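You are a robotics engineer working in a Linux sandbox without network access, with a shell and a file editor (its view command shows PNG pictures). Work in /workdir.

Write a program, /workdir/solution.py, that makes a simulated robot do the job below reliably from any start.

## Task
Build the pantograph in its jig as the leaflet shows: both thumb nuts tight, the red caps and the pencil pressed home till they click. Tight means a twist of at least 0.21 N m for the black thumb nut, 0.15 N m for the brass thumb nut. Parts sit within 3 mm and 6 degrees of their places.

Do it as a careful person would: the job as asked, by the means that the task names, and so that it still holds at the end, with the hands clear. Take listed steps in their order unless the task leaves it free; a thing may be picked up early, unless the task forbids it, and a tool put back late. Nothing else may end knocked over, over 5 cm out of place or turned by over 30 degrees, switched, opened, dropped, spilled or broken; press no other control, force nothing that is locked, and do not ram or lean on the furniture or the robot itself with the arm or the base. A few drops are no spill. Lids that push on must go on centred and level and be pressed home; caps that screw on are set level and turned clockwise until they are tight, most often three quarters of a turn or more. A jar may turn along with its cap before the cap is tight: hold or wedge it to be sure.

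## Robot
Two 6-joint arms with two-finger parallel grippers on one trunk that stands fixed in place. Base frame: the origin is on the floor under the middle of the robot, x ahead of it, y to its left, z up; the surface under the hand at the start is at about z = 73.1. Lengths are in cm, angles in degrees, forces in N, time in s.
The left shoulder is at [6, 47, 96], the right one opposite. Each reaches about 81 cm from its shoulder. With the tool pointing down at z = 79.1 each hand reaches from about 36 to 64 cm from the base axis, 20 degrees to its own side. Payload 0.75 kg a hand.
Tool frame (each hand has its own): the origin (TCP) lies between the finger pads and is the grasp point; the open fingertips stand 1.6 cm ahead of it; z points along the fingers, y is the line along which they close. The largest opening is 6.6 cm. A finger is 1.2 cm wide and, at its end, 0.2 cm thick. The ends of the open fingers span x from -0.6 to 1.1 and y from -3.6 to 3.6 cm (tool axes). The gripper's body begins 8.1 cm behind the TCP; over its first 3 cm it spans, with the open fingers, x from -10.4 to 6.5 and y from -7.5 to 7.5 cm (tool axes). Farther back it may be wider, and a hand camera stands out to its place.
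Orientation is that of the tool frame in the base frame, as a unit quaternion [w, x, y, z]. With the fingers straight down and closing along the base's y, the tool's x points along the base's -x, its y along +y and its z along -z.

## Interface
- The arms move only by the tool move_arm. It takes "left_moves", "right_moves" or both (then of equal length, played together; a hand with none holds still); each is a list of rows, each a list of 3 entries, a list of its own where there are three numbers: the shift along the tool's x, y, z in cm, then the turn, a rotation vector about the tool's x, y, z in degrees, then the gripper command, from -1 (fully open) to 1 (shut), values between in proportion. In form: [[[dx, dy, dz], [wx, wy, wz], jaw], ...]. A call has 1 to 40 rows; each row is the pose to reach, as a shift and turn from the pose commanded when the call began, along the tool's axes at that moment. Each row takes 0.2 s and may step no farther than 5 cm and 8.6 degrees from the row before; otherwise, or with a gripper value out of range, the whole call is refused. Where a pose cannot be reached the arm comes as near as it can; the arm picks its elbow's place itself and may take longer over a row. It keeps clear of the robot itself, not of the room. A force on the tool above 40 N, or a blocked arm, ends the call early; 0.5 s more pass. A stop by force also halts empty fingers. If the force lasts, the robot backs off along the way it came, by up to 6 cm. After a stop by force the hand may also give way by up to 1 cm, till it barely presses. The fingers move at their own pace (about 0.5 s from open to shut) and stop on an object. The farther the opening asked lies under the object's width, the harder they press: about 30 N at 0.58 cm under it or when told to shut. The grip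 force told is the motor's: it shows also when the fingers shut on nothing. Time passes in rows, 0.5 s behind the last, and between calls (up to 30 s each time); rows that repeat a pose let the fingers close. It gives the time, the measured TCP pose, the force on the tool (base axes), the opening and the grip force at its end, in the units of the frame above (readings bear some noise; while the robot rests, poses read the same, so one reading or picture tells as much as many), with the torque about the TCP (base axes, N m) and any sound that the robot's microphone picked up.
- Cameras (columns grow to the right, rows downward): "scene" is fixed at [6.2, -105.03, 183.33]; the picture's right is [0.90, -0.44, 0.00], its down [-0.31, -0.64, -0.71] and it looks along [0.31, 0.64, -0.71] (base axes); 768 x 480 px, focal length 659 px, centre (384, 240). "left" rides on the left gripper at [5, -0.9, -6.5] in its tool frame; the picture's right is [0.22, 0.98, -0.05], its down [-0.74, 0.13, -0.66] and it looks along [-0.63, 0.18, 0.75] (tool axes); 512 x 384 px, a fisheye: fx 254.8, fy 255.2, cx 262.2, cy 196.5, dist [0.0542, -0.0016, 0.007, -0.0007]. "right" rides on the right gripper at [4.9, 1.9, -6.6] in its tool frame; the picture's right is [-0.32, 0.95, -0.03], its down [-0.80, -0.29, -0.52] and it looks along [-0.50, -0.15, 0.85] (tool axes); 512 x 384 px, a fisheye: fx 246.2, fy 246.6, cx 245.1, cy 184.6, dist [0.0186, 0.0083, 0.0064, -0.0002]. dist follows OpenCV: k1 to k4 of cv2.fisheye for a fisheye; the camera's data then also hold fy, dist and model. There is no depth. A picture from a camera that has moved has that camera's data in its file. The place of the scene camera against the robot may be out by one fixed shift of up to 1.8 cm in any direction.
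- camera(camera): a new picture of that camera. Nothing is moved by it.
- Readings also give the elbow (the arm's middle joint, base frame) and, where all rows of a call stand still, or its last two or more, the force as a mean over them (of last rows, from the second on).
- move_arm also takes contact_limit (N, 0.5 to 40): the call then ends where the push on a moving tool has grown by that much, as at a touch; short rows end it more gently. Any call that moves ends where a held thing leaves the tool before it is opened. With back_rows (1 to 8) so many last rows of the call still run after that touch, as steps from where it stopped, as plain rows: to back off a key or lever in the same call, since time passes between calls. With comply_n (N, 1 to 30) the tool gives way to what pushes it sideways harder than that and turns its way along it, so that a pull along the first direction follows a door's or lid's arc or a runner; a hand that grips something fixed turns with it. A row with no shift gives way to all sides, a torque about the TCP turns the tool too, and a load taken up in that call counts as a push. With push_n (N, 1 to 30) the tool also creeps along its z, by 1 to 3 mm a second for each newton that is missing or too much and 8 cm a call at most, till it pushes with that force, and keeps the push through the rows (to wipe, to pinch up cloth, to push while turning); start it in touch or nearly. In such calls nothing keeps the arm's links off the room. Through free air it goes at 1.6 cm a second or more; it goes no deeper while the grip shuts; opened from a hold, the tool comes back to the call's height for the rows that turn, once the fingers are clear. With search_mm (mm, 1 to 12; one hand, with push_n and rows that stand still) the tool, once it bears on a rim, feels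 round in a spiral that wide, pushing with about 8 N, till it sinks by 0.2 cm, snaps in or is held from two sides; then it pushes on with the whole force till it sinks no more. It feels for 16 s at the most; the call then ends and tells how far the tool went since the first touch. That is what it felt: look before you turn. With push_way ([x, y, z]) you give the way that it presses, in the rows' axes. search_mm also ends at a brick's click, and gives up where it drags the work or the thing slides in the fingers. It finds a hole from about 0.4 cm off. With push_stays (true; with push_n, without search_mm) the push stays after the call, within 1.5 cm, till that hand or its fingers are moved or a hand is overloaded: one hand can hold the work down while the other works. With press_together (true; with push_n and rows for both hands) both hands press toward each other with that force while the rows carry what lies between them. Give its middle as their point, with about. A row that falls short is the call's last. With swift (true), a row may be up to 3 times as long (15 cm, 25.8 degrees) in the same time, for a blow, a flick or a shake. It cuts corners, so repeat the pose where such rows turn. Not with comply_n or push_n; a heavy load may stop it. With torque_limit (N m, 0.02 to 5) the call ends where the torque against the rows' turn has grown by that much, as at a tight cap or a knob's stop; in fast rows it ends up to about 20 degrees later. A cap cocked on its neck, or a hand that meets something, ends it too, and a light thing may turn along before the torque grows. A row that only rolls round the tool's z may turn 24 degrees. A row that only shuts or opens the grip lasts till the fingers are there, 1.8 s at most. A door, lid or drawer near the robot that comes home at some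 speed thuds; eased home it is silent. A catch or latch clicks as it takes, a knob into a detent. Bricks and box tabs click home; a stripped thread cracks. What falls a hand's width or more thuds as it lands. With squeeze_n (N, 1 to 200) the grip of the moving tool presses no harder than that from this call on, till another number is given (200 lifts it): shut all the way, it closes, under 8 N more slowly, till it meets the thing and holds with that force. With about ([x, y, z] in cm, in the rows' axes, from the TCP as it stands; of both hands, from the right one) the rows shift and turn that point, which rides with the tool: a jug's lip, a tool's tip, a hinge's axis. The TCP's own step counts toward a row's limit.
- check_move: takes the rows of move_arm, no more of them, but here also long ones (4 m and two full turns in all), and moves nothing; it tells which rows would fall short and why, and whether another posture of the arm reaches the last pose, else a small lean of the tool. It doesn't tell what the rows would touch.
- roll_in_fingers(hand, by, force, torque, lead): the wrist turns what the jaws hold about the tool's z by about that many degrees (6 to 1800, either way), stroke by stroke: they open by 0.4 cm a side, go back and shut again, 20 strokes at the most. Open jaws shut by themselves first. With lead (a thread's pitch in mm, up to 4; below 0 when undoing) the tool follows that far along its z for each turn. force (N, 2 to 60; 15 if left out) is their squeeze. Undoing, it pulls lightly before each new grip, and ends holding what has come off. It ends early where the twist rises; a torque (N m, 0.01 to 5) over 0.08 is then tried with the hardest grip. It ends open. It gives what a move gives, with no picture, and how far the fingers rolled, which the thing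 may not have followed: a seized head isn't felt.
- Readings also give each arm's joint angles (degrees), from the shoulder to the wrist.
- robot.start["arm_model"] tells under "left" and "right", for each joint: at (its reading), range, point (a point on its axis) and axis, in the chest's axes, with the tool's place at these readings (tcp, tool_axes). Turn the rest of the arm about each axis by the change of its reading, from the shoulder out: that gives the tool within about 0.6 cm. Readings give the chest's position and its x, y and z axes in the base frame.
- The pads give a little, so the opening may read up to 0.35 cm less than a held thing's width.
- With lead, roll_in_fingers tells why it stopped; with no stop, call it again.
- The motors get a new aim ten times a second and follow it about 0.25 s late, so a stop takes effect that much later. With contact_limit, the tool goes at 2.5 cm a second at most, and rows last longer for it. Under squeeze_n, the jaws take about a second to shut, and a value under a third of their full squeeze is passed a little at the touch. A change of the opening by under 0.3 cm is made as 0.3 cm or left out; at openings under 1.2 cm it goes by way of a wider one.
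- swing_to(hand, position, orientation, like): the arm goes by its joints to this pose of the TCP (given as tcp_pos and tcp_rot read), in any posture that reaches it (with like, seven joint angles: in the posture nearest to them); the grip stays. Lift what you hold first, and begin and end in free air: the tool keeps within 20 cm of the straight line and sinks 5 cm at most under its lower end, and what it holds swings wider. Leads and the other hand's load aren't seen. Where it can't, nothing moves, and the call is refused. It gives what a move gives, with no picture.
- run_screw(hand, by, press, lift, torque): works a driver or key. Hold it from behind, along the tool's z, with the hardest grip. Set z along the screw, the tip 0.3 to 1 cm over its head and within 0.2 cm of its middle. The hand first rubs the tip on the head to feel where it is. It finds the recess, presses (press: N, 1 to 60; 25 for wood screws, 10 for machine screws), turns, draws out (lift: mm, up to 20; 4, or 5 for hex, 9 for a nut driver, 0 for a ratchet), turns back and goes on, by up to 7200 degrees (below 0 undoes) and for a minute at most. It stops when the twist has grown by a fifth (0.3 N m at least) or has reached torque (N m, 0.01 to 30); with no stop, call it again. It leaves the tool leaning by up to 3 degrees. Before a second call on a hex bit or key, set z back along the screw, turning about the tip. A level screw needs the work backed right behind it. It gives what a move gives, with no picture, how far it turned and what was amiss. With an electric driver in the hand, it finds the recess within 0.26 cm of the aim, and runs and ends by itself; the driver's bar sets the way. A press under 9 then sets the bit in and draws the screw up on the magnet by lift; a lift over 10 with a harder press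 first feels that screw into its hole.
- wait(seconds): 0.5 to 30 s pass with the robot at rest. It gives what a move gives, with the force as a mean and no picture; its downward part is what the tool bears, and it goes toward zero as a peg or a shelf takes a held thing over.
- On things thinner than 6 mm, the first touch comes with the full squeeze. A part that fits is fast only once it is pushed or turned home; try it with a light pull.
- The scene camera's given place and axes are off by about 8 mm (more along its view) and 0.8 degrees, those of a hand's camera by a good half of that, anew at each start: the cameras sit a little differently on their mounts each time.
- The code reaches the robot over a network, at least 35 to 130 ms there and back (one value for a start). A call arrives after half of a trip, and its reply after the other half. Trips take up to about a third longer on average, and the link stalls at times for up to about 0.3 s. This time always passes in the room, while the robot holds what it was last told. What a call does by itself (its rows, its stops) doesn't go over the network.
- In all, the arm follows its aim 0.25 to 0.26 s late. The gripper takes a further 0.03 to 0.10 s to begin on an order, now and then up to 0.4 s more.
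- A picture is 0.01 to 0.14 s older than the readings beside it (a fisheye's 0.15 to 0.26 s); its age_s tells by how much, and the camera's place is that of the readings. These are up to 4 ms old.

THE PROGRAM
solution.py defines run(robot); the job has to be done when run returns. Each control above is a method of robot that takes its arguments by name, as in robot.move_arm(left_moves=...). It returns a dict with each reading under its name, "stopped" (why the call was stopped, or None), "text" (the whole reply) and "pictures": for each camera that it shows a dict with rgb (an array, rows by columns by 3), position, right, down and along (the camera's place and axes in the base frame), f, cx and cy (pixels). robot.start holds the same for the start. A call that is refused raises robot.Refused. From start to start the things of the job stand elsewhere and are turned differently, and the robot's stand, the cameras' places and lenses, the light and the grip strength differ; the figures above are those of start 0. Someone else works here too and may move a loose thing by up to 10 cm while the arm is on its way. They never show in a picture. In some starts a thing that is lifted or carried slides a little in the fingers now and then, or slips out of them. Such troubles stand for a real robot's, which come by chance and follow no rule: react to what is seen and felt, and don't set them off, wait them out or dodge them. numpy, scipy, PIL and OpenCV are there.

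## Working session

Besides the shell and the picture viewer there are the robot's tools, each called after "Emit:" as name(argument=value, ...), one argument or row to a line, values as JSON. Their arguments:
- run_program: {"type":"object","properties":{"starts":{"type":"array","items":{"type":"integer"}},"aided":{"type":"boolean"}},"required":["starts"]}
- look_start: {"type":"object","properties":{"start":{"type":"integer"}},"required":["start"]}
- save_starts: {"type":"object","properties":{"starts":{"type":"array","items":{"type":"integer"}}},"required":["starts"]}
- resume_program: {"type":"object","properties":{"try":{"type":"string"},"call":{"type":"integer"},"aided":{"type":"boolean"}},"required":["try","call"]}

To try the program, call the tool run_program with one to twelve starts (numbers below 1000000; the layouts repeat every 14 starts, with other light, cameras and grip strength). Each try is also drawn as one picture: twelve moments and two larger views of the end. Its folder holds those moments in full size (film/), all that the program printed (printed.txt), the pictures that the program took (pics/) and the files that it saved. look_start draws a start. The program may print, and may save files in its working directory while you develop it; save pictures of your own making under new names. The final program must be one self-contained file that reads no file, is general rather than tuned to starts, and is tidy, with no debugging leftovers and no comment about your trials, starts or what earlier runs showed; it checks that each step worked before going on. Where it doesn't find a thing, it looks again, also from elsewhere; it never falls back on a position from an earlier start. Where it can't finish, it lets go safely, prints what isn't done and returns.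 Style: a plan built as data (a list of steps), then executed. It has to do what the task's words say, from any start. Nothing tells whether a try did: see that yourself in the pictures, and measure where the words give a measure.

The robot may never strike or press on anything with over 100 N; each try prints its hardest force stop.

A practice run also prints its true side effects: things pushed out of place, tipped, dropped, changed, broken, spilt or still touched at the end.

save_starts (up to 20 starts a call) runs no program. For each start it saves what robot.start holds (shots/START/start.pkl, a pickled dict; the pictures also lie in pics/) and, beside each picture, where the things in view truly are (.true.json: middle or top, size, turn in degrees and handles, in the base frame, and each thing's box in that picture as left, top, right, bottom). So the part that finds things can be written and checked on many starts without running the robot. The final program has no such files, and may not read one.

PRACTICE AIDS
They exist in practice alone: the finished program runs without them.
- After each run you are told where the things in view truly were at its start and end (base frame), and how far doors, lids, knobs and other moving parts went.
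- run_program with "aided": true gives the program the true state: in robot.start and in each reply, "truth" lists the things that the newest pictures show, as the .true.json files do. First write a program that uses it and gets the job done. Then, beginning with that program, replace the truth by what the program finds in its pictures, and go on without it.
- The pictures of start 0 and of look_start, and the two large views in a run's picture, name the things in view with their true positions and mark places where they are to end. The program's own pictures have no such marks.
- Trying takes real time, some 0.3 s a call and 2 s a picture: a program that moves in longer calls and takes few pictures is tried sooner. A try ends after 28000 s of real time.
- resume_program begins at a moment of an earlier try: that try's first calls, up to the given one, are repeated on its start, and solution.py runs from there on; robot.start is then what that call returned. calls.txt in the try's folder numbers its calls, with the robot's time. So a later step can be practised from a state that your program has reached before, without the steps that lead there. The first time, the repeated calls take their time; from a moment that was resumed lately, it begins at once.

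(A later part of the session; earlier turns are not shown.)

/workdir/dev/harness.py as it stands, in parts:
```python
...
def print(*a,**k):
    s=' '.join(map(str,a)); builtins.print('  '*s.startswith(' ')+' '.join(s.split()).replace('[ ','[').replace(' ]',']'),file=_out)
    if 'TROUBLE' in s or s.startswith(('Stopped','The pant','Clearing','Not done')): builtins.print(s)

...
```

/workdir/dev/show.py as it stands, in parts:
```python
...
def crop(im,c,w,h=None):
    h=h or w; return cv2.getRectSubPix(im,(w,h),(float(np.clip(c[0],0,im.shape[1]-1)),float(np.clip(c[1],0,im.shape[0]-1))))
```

```bash
cd /workdir && cat > tmp/t80.py <<'E'
import numpy as np
np.set_printoptions(precision=2,suppress=True,linewidth=200)
# block, brass nut, apex cap, left cap, right cap, pencil, black nut z, anchor bar z
D={132:[(46.2,14.7,74.8),(45.4,-3.7,76.8),(67.3,-4.5,76.8),(56.7,5.1,76.8),(56.0,-13.2,76.8),(44.6,-21.9,77.8),76.2,75.1],
133:[(43.2,9.7,75.3),(44.2,-8.2,77.2),(65.5,-7.0,77.2),(54.4,1.3,77.2),(55.3,-16.6,77.2),(45.2,-26.0,78.2),76.6,75.5],
134:[(46.4,13.9,75.1),(46.0,-2.9,76.9),(66.0,-3.3,76.9),(56.2,5.3,76.9),(55.9,-11.5,76.9),(45.7,-19.6,77.8),76.3,75.3],
135:[(44.1,8.6,74.4),(45.6,-7.4,76.2),(64.6,-5.7,76.1),(54.4,1.5,76.1),(55.8,-14.5,76.1),(47.0,-23.3,77.1),75.6,74.6],
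136:[(44.5,12.3,75.0),(46.1,-6.2,77.0),(68.1,-4.3,77.0),(56.3,4.0,77.0),(57.9,-14.5,77.0),(47.6,-24.6,78.0),76.3,75.2],
137:[(47.6,11.7,74.8),(46.0,-5.2,76.7),(65.9,-7.2,76.6),(56.8,2.3,76.6),(55.1,-14.5,76.6),(44.2,-21.9,77.6),76.1,75.1],
138:[(42.0,12.6,75.7),(44.0,-6.0,77.8),(66.1,-3.6,77.7),(54.1,4.4,77.7),(56.1,-14.1,77.7),(46.0,-24.6,78.8),77.1,76.0],
139:[(46.2,12.8,75.2),(44.9,-5.1,77.1),(66.2,-6.7,77.1),(56.3,3.0,77.1),(54.9,-14.9,77.1),(43.5,-23.1,78.1),76.5,75.4],
140:[(44.5,7.1,75.6),(45.4,-11.4,77.7),(67.4,-10.3,77.6),(55.9,-1.6,77.6),(56.8,-20.2,77.6),(46.3,-30.0,78.7),77.0,75.9],
141:[(46.4,16.5,74.5),(45.8,-1.9,76.5),(67.8,-2.6,76.5),(57.2,6.9,76.5),(56.5,-11.5,76.5),(45.2,-20.3,77.6),75.9,74.8]}
S=np.array([(0,18.036),(0,0),(21.496,0),(10.748,9.018),(10.748,-9.018),(0,-18.036)])@[1,1j]
for k,v in D.items():
    P=np.array(v[:6]); z=P[:,0]+1j*P[:,1]
    A=np.c_[S[:5],np.ones(5)]; a,b=np.linalg.lstsq(A,z[:5],rcond=None)[0]
    s=abs(a); print(k,'scale %.3f'%s,'off',abs(z-(a*S+b)),'heights/scale over anchor bar',(np.r_[P[1:,2],v[6]]-v[7])/s)
E
python3 tmp/t80.py; python3 - <<'E'
from PIL import Image
ims=[Image.open(f'/workdir/runs/086_start{k}/film.png') for k in range(133,142)]
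W=Image.new('RGB',(3*480,3*400))
for i,m in enumerate(ims):
    W.paste(m.crop((200,690,500,940)).resize((480,400),Image.LANCZOS),(i%3*480,i//3*400))
W.save('/workdir/tmp/ends_086.png')
E
```

```text
132 scale 1.017 off [0.04 0.07 0.02 0.02 0.04 0.14] heights/scale over anchor bar [1.67 1.67 1.67 1.67 2.65 1.08]
133 scale 0.994 off [0.01 0.02 0.05 0.05 0.04 0.11] heights/scale over anchor bar [1.71 1.71 1.71 1.71 2.72 1.11]
134 scale 0.931 off [0.03 0.03 0.03 0.01 0.04 0.08] heights/scale over anchor bar [1.72 1.72 1.72 1.72 2.69 1.07]
135 scale 0.890 off [0.03 0.04 0.04 0.04 0.02 0.06] heights/scale over anchor bar [1.8  1.69 1.69 1.69 2.81 1.12]
136 scale 1.029 off [0.01 0.02 0.02 0.01 0.01 0.11] heights/scale over anchor bar [1.75 1.75 1.75 1.75 2.72 1.07]
137 scale 0.936 off [0.05 0.09 0.07 0.05 0.03 0.06] heights/scale over anchor bar [1.71 1.6  1.6  1.6  2.67 1.07]
138 scale 1.035 off [0.04 0.01 0.04 0.07 0.03 0.03] heights/scale over anchor bar [1.74 1.64 1.64 1.64 2.7  1.06]
139 scale 0.996 off [0.04 0.02 0.05 0.07 0.02 0.08] heights/scale over anchor bar [1.71 1.71 1.71 1.71 2.71 1.1 ]
140 scale 1.027 off [0.03 0.04 0.05 0.05 0.08 0.11] heights/scale over anchor bar [1.75 1.66 1.66 1.66 2.73 1.07]
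141 scale 1.023 off [0.03 0.04 0.04 0.09 0.02 0.07] heights/scale over anchor bar [1.66 1.66 1.66 1.66 2.74 1.08]
```

View /workdir/tmp/ends_086.png

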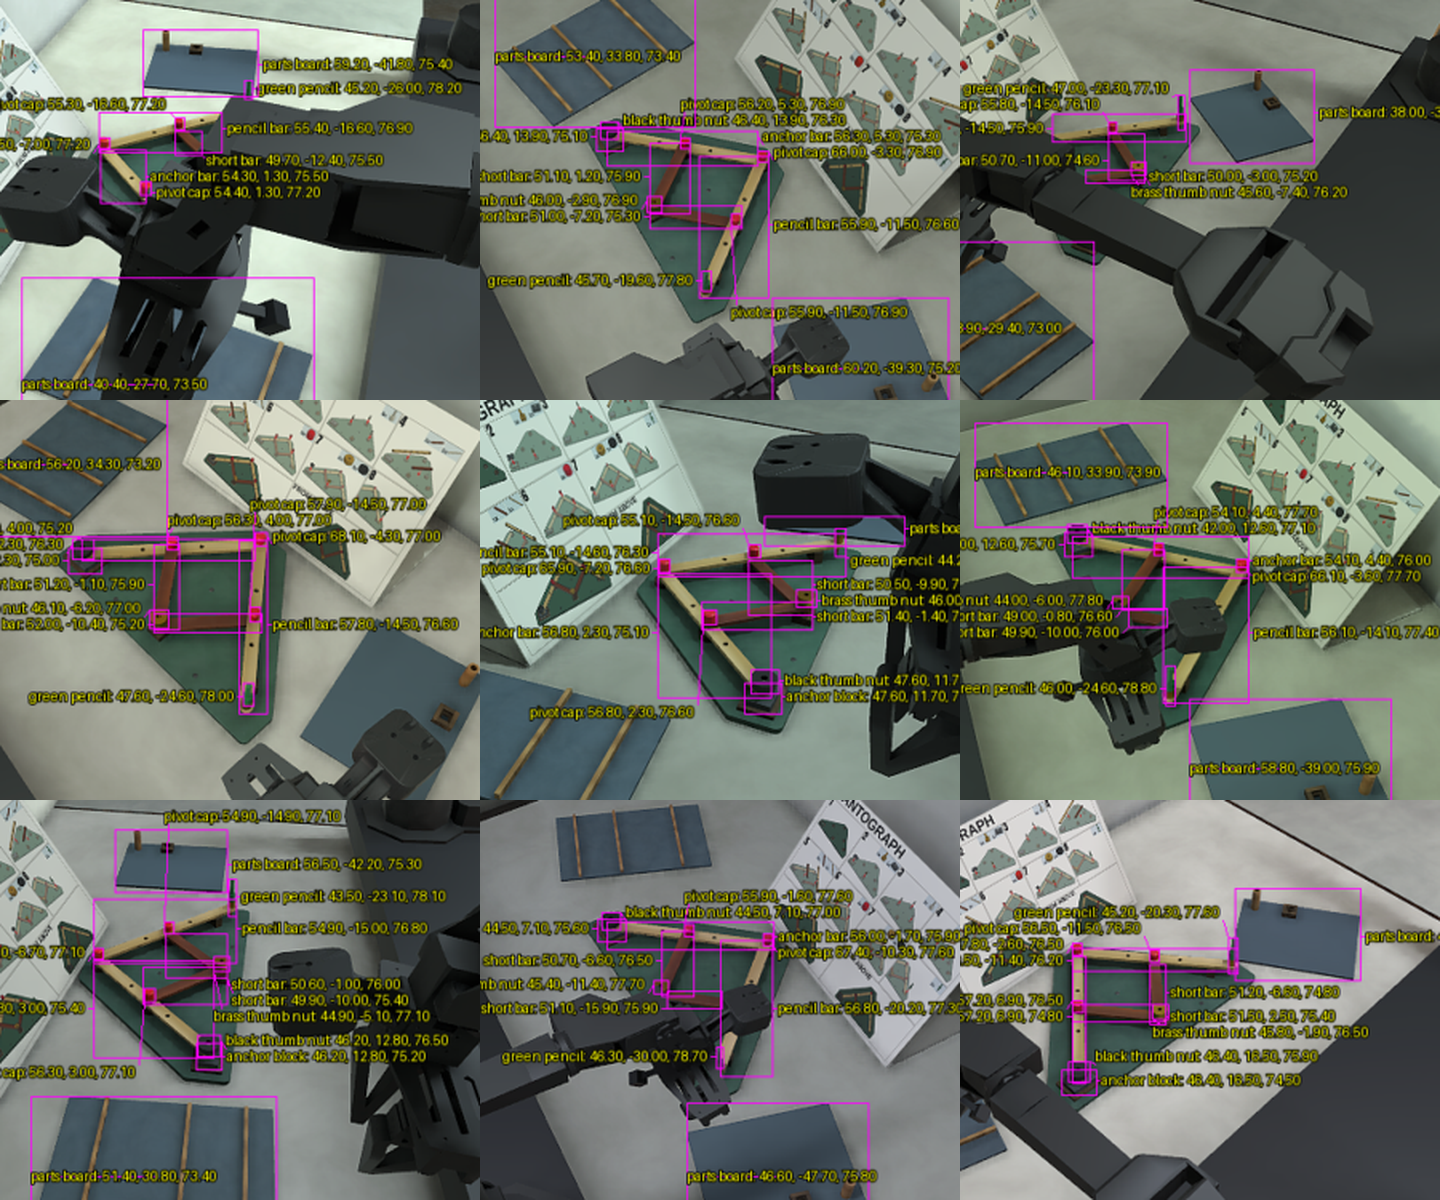

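```bash
cd /workdir; echo ----; grep -n -i -E "#|\"\"\"" solution.py | grep -i -E "start [0-9]|trial|\brun [0-9]|earlier run|layout|debug|todo|truth|aided|seen in|tried" ; grep -n -E "truth|pickle|open\(|imwrite|\.save\(|import " solution.py
```

```text
----
447:        self.pecks = self.setbacks = 0   # how often it was tried on its seat; how often its step failed
2130:        """An outstretched arm is weak, so the pencil is tried where the fingertips have failed."""
10:import itertools
11:from collections import namedtuple
13:import cv2
14:import numpy as np
15:from scipy.optimize import least_squares
16:from scipy.spatial import ConvexHull, cKDTree
17:from scipy.spatial.transform import Rotation
```

```bash
cd /workdir && python3 - <<'E'
import ast,tokenize,io
s=open('solution.py').read()
t=ast.parse(s)
for n in ast.walk(t):
    if isinstance(n,(ast.FunctionDef,ast.ClassDef)) and ast.get_docstring(n): print(n.name+':',' '.join(ast.get_docstring(n).split()))
for k in tokenize.generate_tokens(io.StringIO(s).readline):
    if k.type==tokenize.COMMENT: print(k.string)
E
```

```text
Failed: A step, or a part of one, did not work.
turn: The pose(s) turned about coordinate axis 0, 1 or 2.
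nudge: T shifted by step[:3] and turned about its own origin by step[3:] (radians).
about: The step that only turns.
difference: The step that nudges B to A.
links: The frames at the far ends of the six links; the last is the tool's.
jacobian: The step (see nudge) of a point that rides on the tool, per degree of each joint.
inverse: Joint angles for the tool pose(s), elbow up; NaN where the arm is too short.
rolled_over: The joint angles that give the same pose with the wrist bent the other way.
read_joints: The joint readings, made finer by the reading of the tool's pose.
box: The corners of a box; a single number stands for a span of minus to plus that.
lathe: The corners of a turned piece with a convex profile of (radius, z) pairs.
Solid: A union of convex pieces, with points along its edges to match with pictures. pieces are (colour, corners); holes are (colour, rim), anticlockwise seen from outside.
Part: A solid that is handled: its symmetry about z, the ways it can lie, and its grasps.
make_parts: The parts, each with its origin under its middle as it stands upright.
Thing: Something on the table: its solid, where it is believed to be, and how surely.
likeness: From 0 to 1, how well measured tints agree with (middle, spread) pairs.
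View: One fisheye picture with the pose of its camera.
colour_score: For each pose, how far the solid's inside shows its colours.
edge_score: For each of several like poses, how far the solid's edges (`within` that y) lie on the pictures' edges.
grope: The pose within the thing's slack that suits the pictures best, to a pixel or two.
fit: Moves the cameras and the loose things, within their slack, onto the pictures' edges. Returns the information matrix of the steps, the loose things' first.
blobs: The patches of a colour, largest first, as masks over view.rays.
rough_jig: The jig's pose, to some millimetres, from where the picture is green and where white.
nodding: The step that turns the tool in the arm's plane.
solve: Joint angles near q that bring `grip`, a frame on the tool, as near as can be to T. With `give`, a unit step, the shoulder keeps still, and the tool strays that way to make up for it.
Arm: One arm. Joint angles are the true ones, that is, readings plus calibrated offsets.
between: Joint angles from after a up to b, in steps that make an easy pace.
leaning: Tool axes: pointing down, then leant outwards along the azimuth.
Rig: The two arms and their cameras, calibrated against the jig.
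resting: The slack of a thing that lies on a level top.
Cell: All that is known about the things on the table, and how to get round among them.
strain: What speaks against postures: a stretched arm moves jerkily, a straight wrist unsteadily.
nod: By how many radians the tool tips as it rises by a cm with the shoulder still.
spun: The poses that the solid's symmetry makes the same as T; a round one's start square to the arm.
Planner: Finds the grasps, and the halts on the table between them, that take a part to its place.
Handler: Takes parts up, carries them and lets them go.
Fitter: Puts parts into their sockets and onto their pins, and sees whether they sit.
Fastener: Presses parts home and tightens nuts.
Reacher: Works at an apex that the fingers do not reach, with other parts of the kit as tools.
Builder: Carries out the steps.
facing: Which edge points show as an outline or a crease from the eye.
hides: Whether the solid stands between the eye and each of the points.
distance: How far the points are outside the solid, up to `far`; never too much.
find_grasps: Tool poses in the part's frame at which the shut fingers touch it only where they should.
find_stances: Its poses at rest on the level z = 0, the upright one first.
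headings: The stance, turned about the vertical in all ways that differ.
pixels_of: The pixels round the given ones of self.rays.
dull: Notes that the colour is to be expected along these rays.
project: The pixels of points that are given in the frame(s) T.
on_level: Where rays, in the camera's frame, meet the level z.
index: Rows and columns of the pixels, and whether each shows anything of use.
edges: The solid's edge points that should show, with their outward normals in the picture.
offsets: How far along their normals the picture's edges lie from the pixels, and how surely.
ridge: For eight directions, how clearly an edge runs within `width` of each pixel.
order: Calls a control of the robot. The idle arm may shift meanwhile, and a stop resets both arms' aims.
twist: The torque with which the hand turns clockwise about its own axis.
outward: Level axes with x from the shoulder towards T.
bodies: The solids of the arm's far end, fingers first, with their poses at the joint angles.
shift: Joint angles from q on that move the tool along a straight line.
load: The weight's moment about the shoulder; about 1 at the jig.
swing: Aims at joint readings outright, which also tells exactly what the command is.
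play: Sends joint aims as rows; returns False if the robot stopped the call.
follow: Moves along joint angles, one to a row, aiming past them by the joints' friction.
creep: Takes `grip` straight to T while its friction holds the shoulder; returns the aimed angles.
settle: Creeps through free air till the points of `grip` are that near their places, or at last nearly so.
bear: Presses `grip`, which is in touch, down, outwards and aside with about these forces along a path.
ease: Stops bearing down.
arc: Joint angles that turn `grip` about the vertical through T, as far as a still shoulder allows.
hinge: How the tool gives as it turns `grip`; a leaning tool rocks on its pads.
picture: A view from the arm's camera, with the robot's own parts left out.
facing: Joint angles that show the target from that far; the azimuth counts from the arm's.
find_jig: Looks for the green plate from high up, and returns its pose as this arm reckons it.
sight_jig: Fits the camera to the jig, which stands roughly at T; returns the fit's information.
sight_poses: Postures, as unlike as can be, that show the jig from well above it.
calibrate: Finds the jig, the kit's scale, and each arm's offsets and camera mount.
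adjust: Solves for all that makes the reckoned camera poses agree with the sighted ones.
things: What stands on the table at a known place.
around: What might hide a part of the thing.
ground: The points of the table, the trays, the jig's plate or the linkage at the given x and y.
gaps: For each pose of the (solid, poses) bodies, their distance from the table and the things.
clearance: How far the arm and its load keep from the things at each row of joint angles.
way_to: Joint angles that go up, across as low and far out as is clear, and down to q; with their clearance.
travel: Goes to q by a clear way; if this arm comes `first`, the other makes room for it.
viewpoint: A clear posture that shows the points, not too flatly, from elsewhere than the camera poses taken.
look: The given views and so many new ones.
confirm: Fits the thing within its slack; if the views don't bear that out, leaves it as it was.
find_tray: Outlines the blue tray that the views show, with the rails that run across it.
candidates: The poses round the centre at which the views show most of the solid's colours and edges.
search: Seeks a thing round the centre, the less choosy the more often it was missed; returns whether it is found.
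clashes: Whether the thing would take up the room of a known part.
hollow: What speaks for a dark hole in the underside of a cap at T, or, below zero, against it.
right_way_round: The pencil's pose, or the one turned end for end about its collar if the views show that better.
bore: The radius that the views show for the hole at one end of a long bar.
detail: The chosen edge points of the thing, with how far outside them the views' edges lie, and how surely.
fence: Walls off the robot's platform, and the leaflet's room behind the jig up to the trays.
survey: Finds the two trays and everything on them.
hindrance: The cost of postures in which the fingers stand open round a part.
grasp_costs: For each grasp of the part at T, the cost and the tool pose of its best spin.
halts: Places on the free table before the jig, which both arms reach, to set the part down in.
next_hop: The first hop of the best route to one of the goals.
placing: Of the goals, in all the turns that are as good, the one best reached with the part as it is held.
hover: Brings `grip` that high over T, with the shoulder already as it should be at T.
touch: Brings the shut fingertips of one of the arms down on a point, as its `grip`; returns arm and pose. A hand that leans far is rolled as well, lest the sharp inner corners of its fingers dig in.
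refind: Looks for a part that is not where it was thought to be: near by, on its tray, and ever more widely.
take_hold: Grasps the part with whichever of the arms does that best, minding the poses it is to have later.
in_hand: Finds how the held part sits in the fingers: about as it did, or else slid a good way.
fetch: Returns the arm that holds the part in a grasp with which it reaches a goal.
topple: Tips a bar that stands on its edge over onto its underside.
turn_over: Holds an overturned bar out to the other hand, which takes it from the far side and lays it down.
recover: Puts down what the hands still hold; as it hangs in the fingers, if it can't be set down firmly.
spare: The part of that name, not yet built in, that is handiest for the place T.
witness: A view of the part from the hand that works on it, and if possible one from the other hand.
goals: The ways to bring a part to its place. Leaning towards the arm, it reaches a far place best.
sweep: Dips the held part's low edge into its socket and slides it to the wall; returns whether it sank.
tug: Whether the held part resists a light pull to the side.
lower: Takes the held part down to T bit by bit, so as not to force it; returns whether it may be let go.
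feed: Leads the pencil's point into the sleeve as the views show it; returns whether its shank followed.
peck: Sets the held part on what it goes onto, a few times if need be; returns whether it went on. Pressed down, a part slides away from the arm, so it is landed short. A nut that has caught its thread has hardly sunk, but would take the linkage along if it were lifted again.
rear: Sets up a pin that lies cocked in its socket, by pressing down the raised edge of its foot.
insert: Lowers the held part till it goes in, lets it go and looks at it.
inspect: Looks for the part at about T: with the hands that are near, or else from new places.
sits: Whether the part was last seen at T, or lower.
push: Bears down along T's axis ever harder, rocking a little so that nothing binds, till it clicks or slides.
press_pencil: The pencil's bar would tip over its rest, so the left hand holds the linkage down meanwhile.
leave_at: Shifts the held part, which is in the linkage, level to T and lets it go.
true_up: The play of all the joints adds up at the pencil, so it is shifted if it stands a little off.
wrench: The arm, and the nut's frame on its tool, that best suit turning a nut at T.
tighten: Turns on by little steps while the fingers hold the nut well; yields the torques that it bears.
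screw: Runs a nut that sits on its stud down, stroke by stroke; returns whether it is tight with a margin.
sight_pair: Fits both the held part and a thing next to it to the same views; returns whether both show.
wield: Leads a pin, whose stem is in the hole at `eye` of the held bar, through the stages.
thread: Lowers the hole at `eye` of the held bar over a standing pin.
lead_in: Stands the pin on the plate, and leads it from there into its socket with a short bar.
slip_on: Holds the cap exactly over its pin, as low as the fingertips reach there, and lets it slide on.
press_apex_cap: An outstretched arm is weak, so the pencil is tried where the fingertips have failed.
prod_cap: Presses the cap with the pencil for a rod. The more reach the grasp leaves, the harder the arm can press.
prod: The rod would slide off if it leant, so the shoulder brings it down the last bit.
troubles: What may cut a step short; a ValueError comes of a fit that degenerates.
plan: The steps as they suit the place of the jig.
attempt: One go at a step, from whatever state the part is in; returns whether the step is done.
reset_pins: Lays aside a bar that will not go on, and puts back any of its pins that it has upset.
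holds: Whether new looks show the part of a finished step still in its place.
carry_out: Tries a step till it is seen to be done.
review: Sets the pencil true; returns the steps whose bars later work has taken off their seats.
retire: Empties the hands and takes them clear of the work.
# ---------------------------------------------------------------- geometry
# -------------------------------------------------------------- kinematics
# ------------------------------------------------------------------ solids
# Middle and spread of log(R/G), log(B/G) and log(G), taking the table as white.
# One finger in the tool's frame, with y counted outwards from its pad.
# The jig's frame has its origin on the plate under the tracer and x towards the apex.
# Sizes are those of a kit whose long bars measure 30 cm; each kit's scale is measured.
# from the pencil's point to the middle of its collar
# A place to hold a part: the point between the pads, the width there, the bearings of the tool's x
# in the part's frame, and how far the fingertips may reach past the point, with the cost of each depth.
# a bar's ends and holes tell more than its long sides
# The parts that stand upright only in their stands, and how high they sit in them.
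# ------------------------------------------------------------------ vision
# how far a calibrated camera may be from its reckoned pose
# maps six unit errors to a step (see nudge)
# the share of its edges that the last pictures showed
# how many edge points were in view there
# it has to be looked for
# where it was last looked for
# it has clicked or is tight; its step is done
# how often it was tried on its seat; how often its step failed
# -------------------------------------------------------------------- arms
# the widest opening and the longest row
# how much wider than a part the fingers open round it
# reading less aim, in the middle of the friction
# N m per degree
# from the arm's own frame to the common one
# the shoulder's lag when it lifts and when it lowers
# what the last small moves add to the aims and to the friction
# ------------------------------------------------------------- calibration
# in a hand's picture, clear of the fingers
# --------------------------------------------------- moving about, and finding
# clearances are not told apart beyond this
# how far a way rises, and how far it is drawn in
# ---- keeping clear
# ---- looking
# A bar's long edges fit anywhere along it, so its holes and ends are sought by themselves.
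# ------------------------------------------------------------ choosing grasps
# the cost of setting a part down and taking it anew
# A pose to let a part go in, how far its top then leans away from the arm, and what speaks against it.
# starting a thread takes a steady posture
# ---------------------------------------------------------------- handling
# ----------------------------------------------------------- putting in place
# N m
# A step of the work: the part, the stations under it, and its height over the plate; how much
# higher it first meets what it goes into or onto; how much higher it rests till it is made fast; what
# makes it fast, and what puts it in place.
# --------------------------------------------------------------- making fast
# how far a nut sinks in a turn
# the torque that it takes to turn a loose one
# the shoulder cannot aim beyond its range
# ------------------------------------------------- beyond the fingers' reach
# A pin slides freely in a bar's hole, so it has to rest on something all the way.  Tipped, it rides up
# the socket's rim on its foot.  Each stage: the bar's lean, how much less the pin leans, and how far
# its foot is short of the place and above the plate.
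# the give of a tool whose height matters least
# -------------------------------------------------------------------- the job
# The leaflet's steps.
# What is done differently where the apex lies too far off for the fingers, by the step's index.
```

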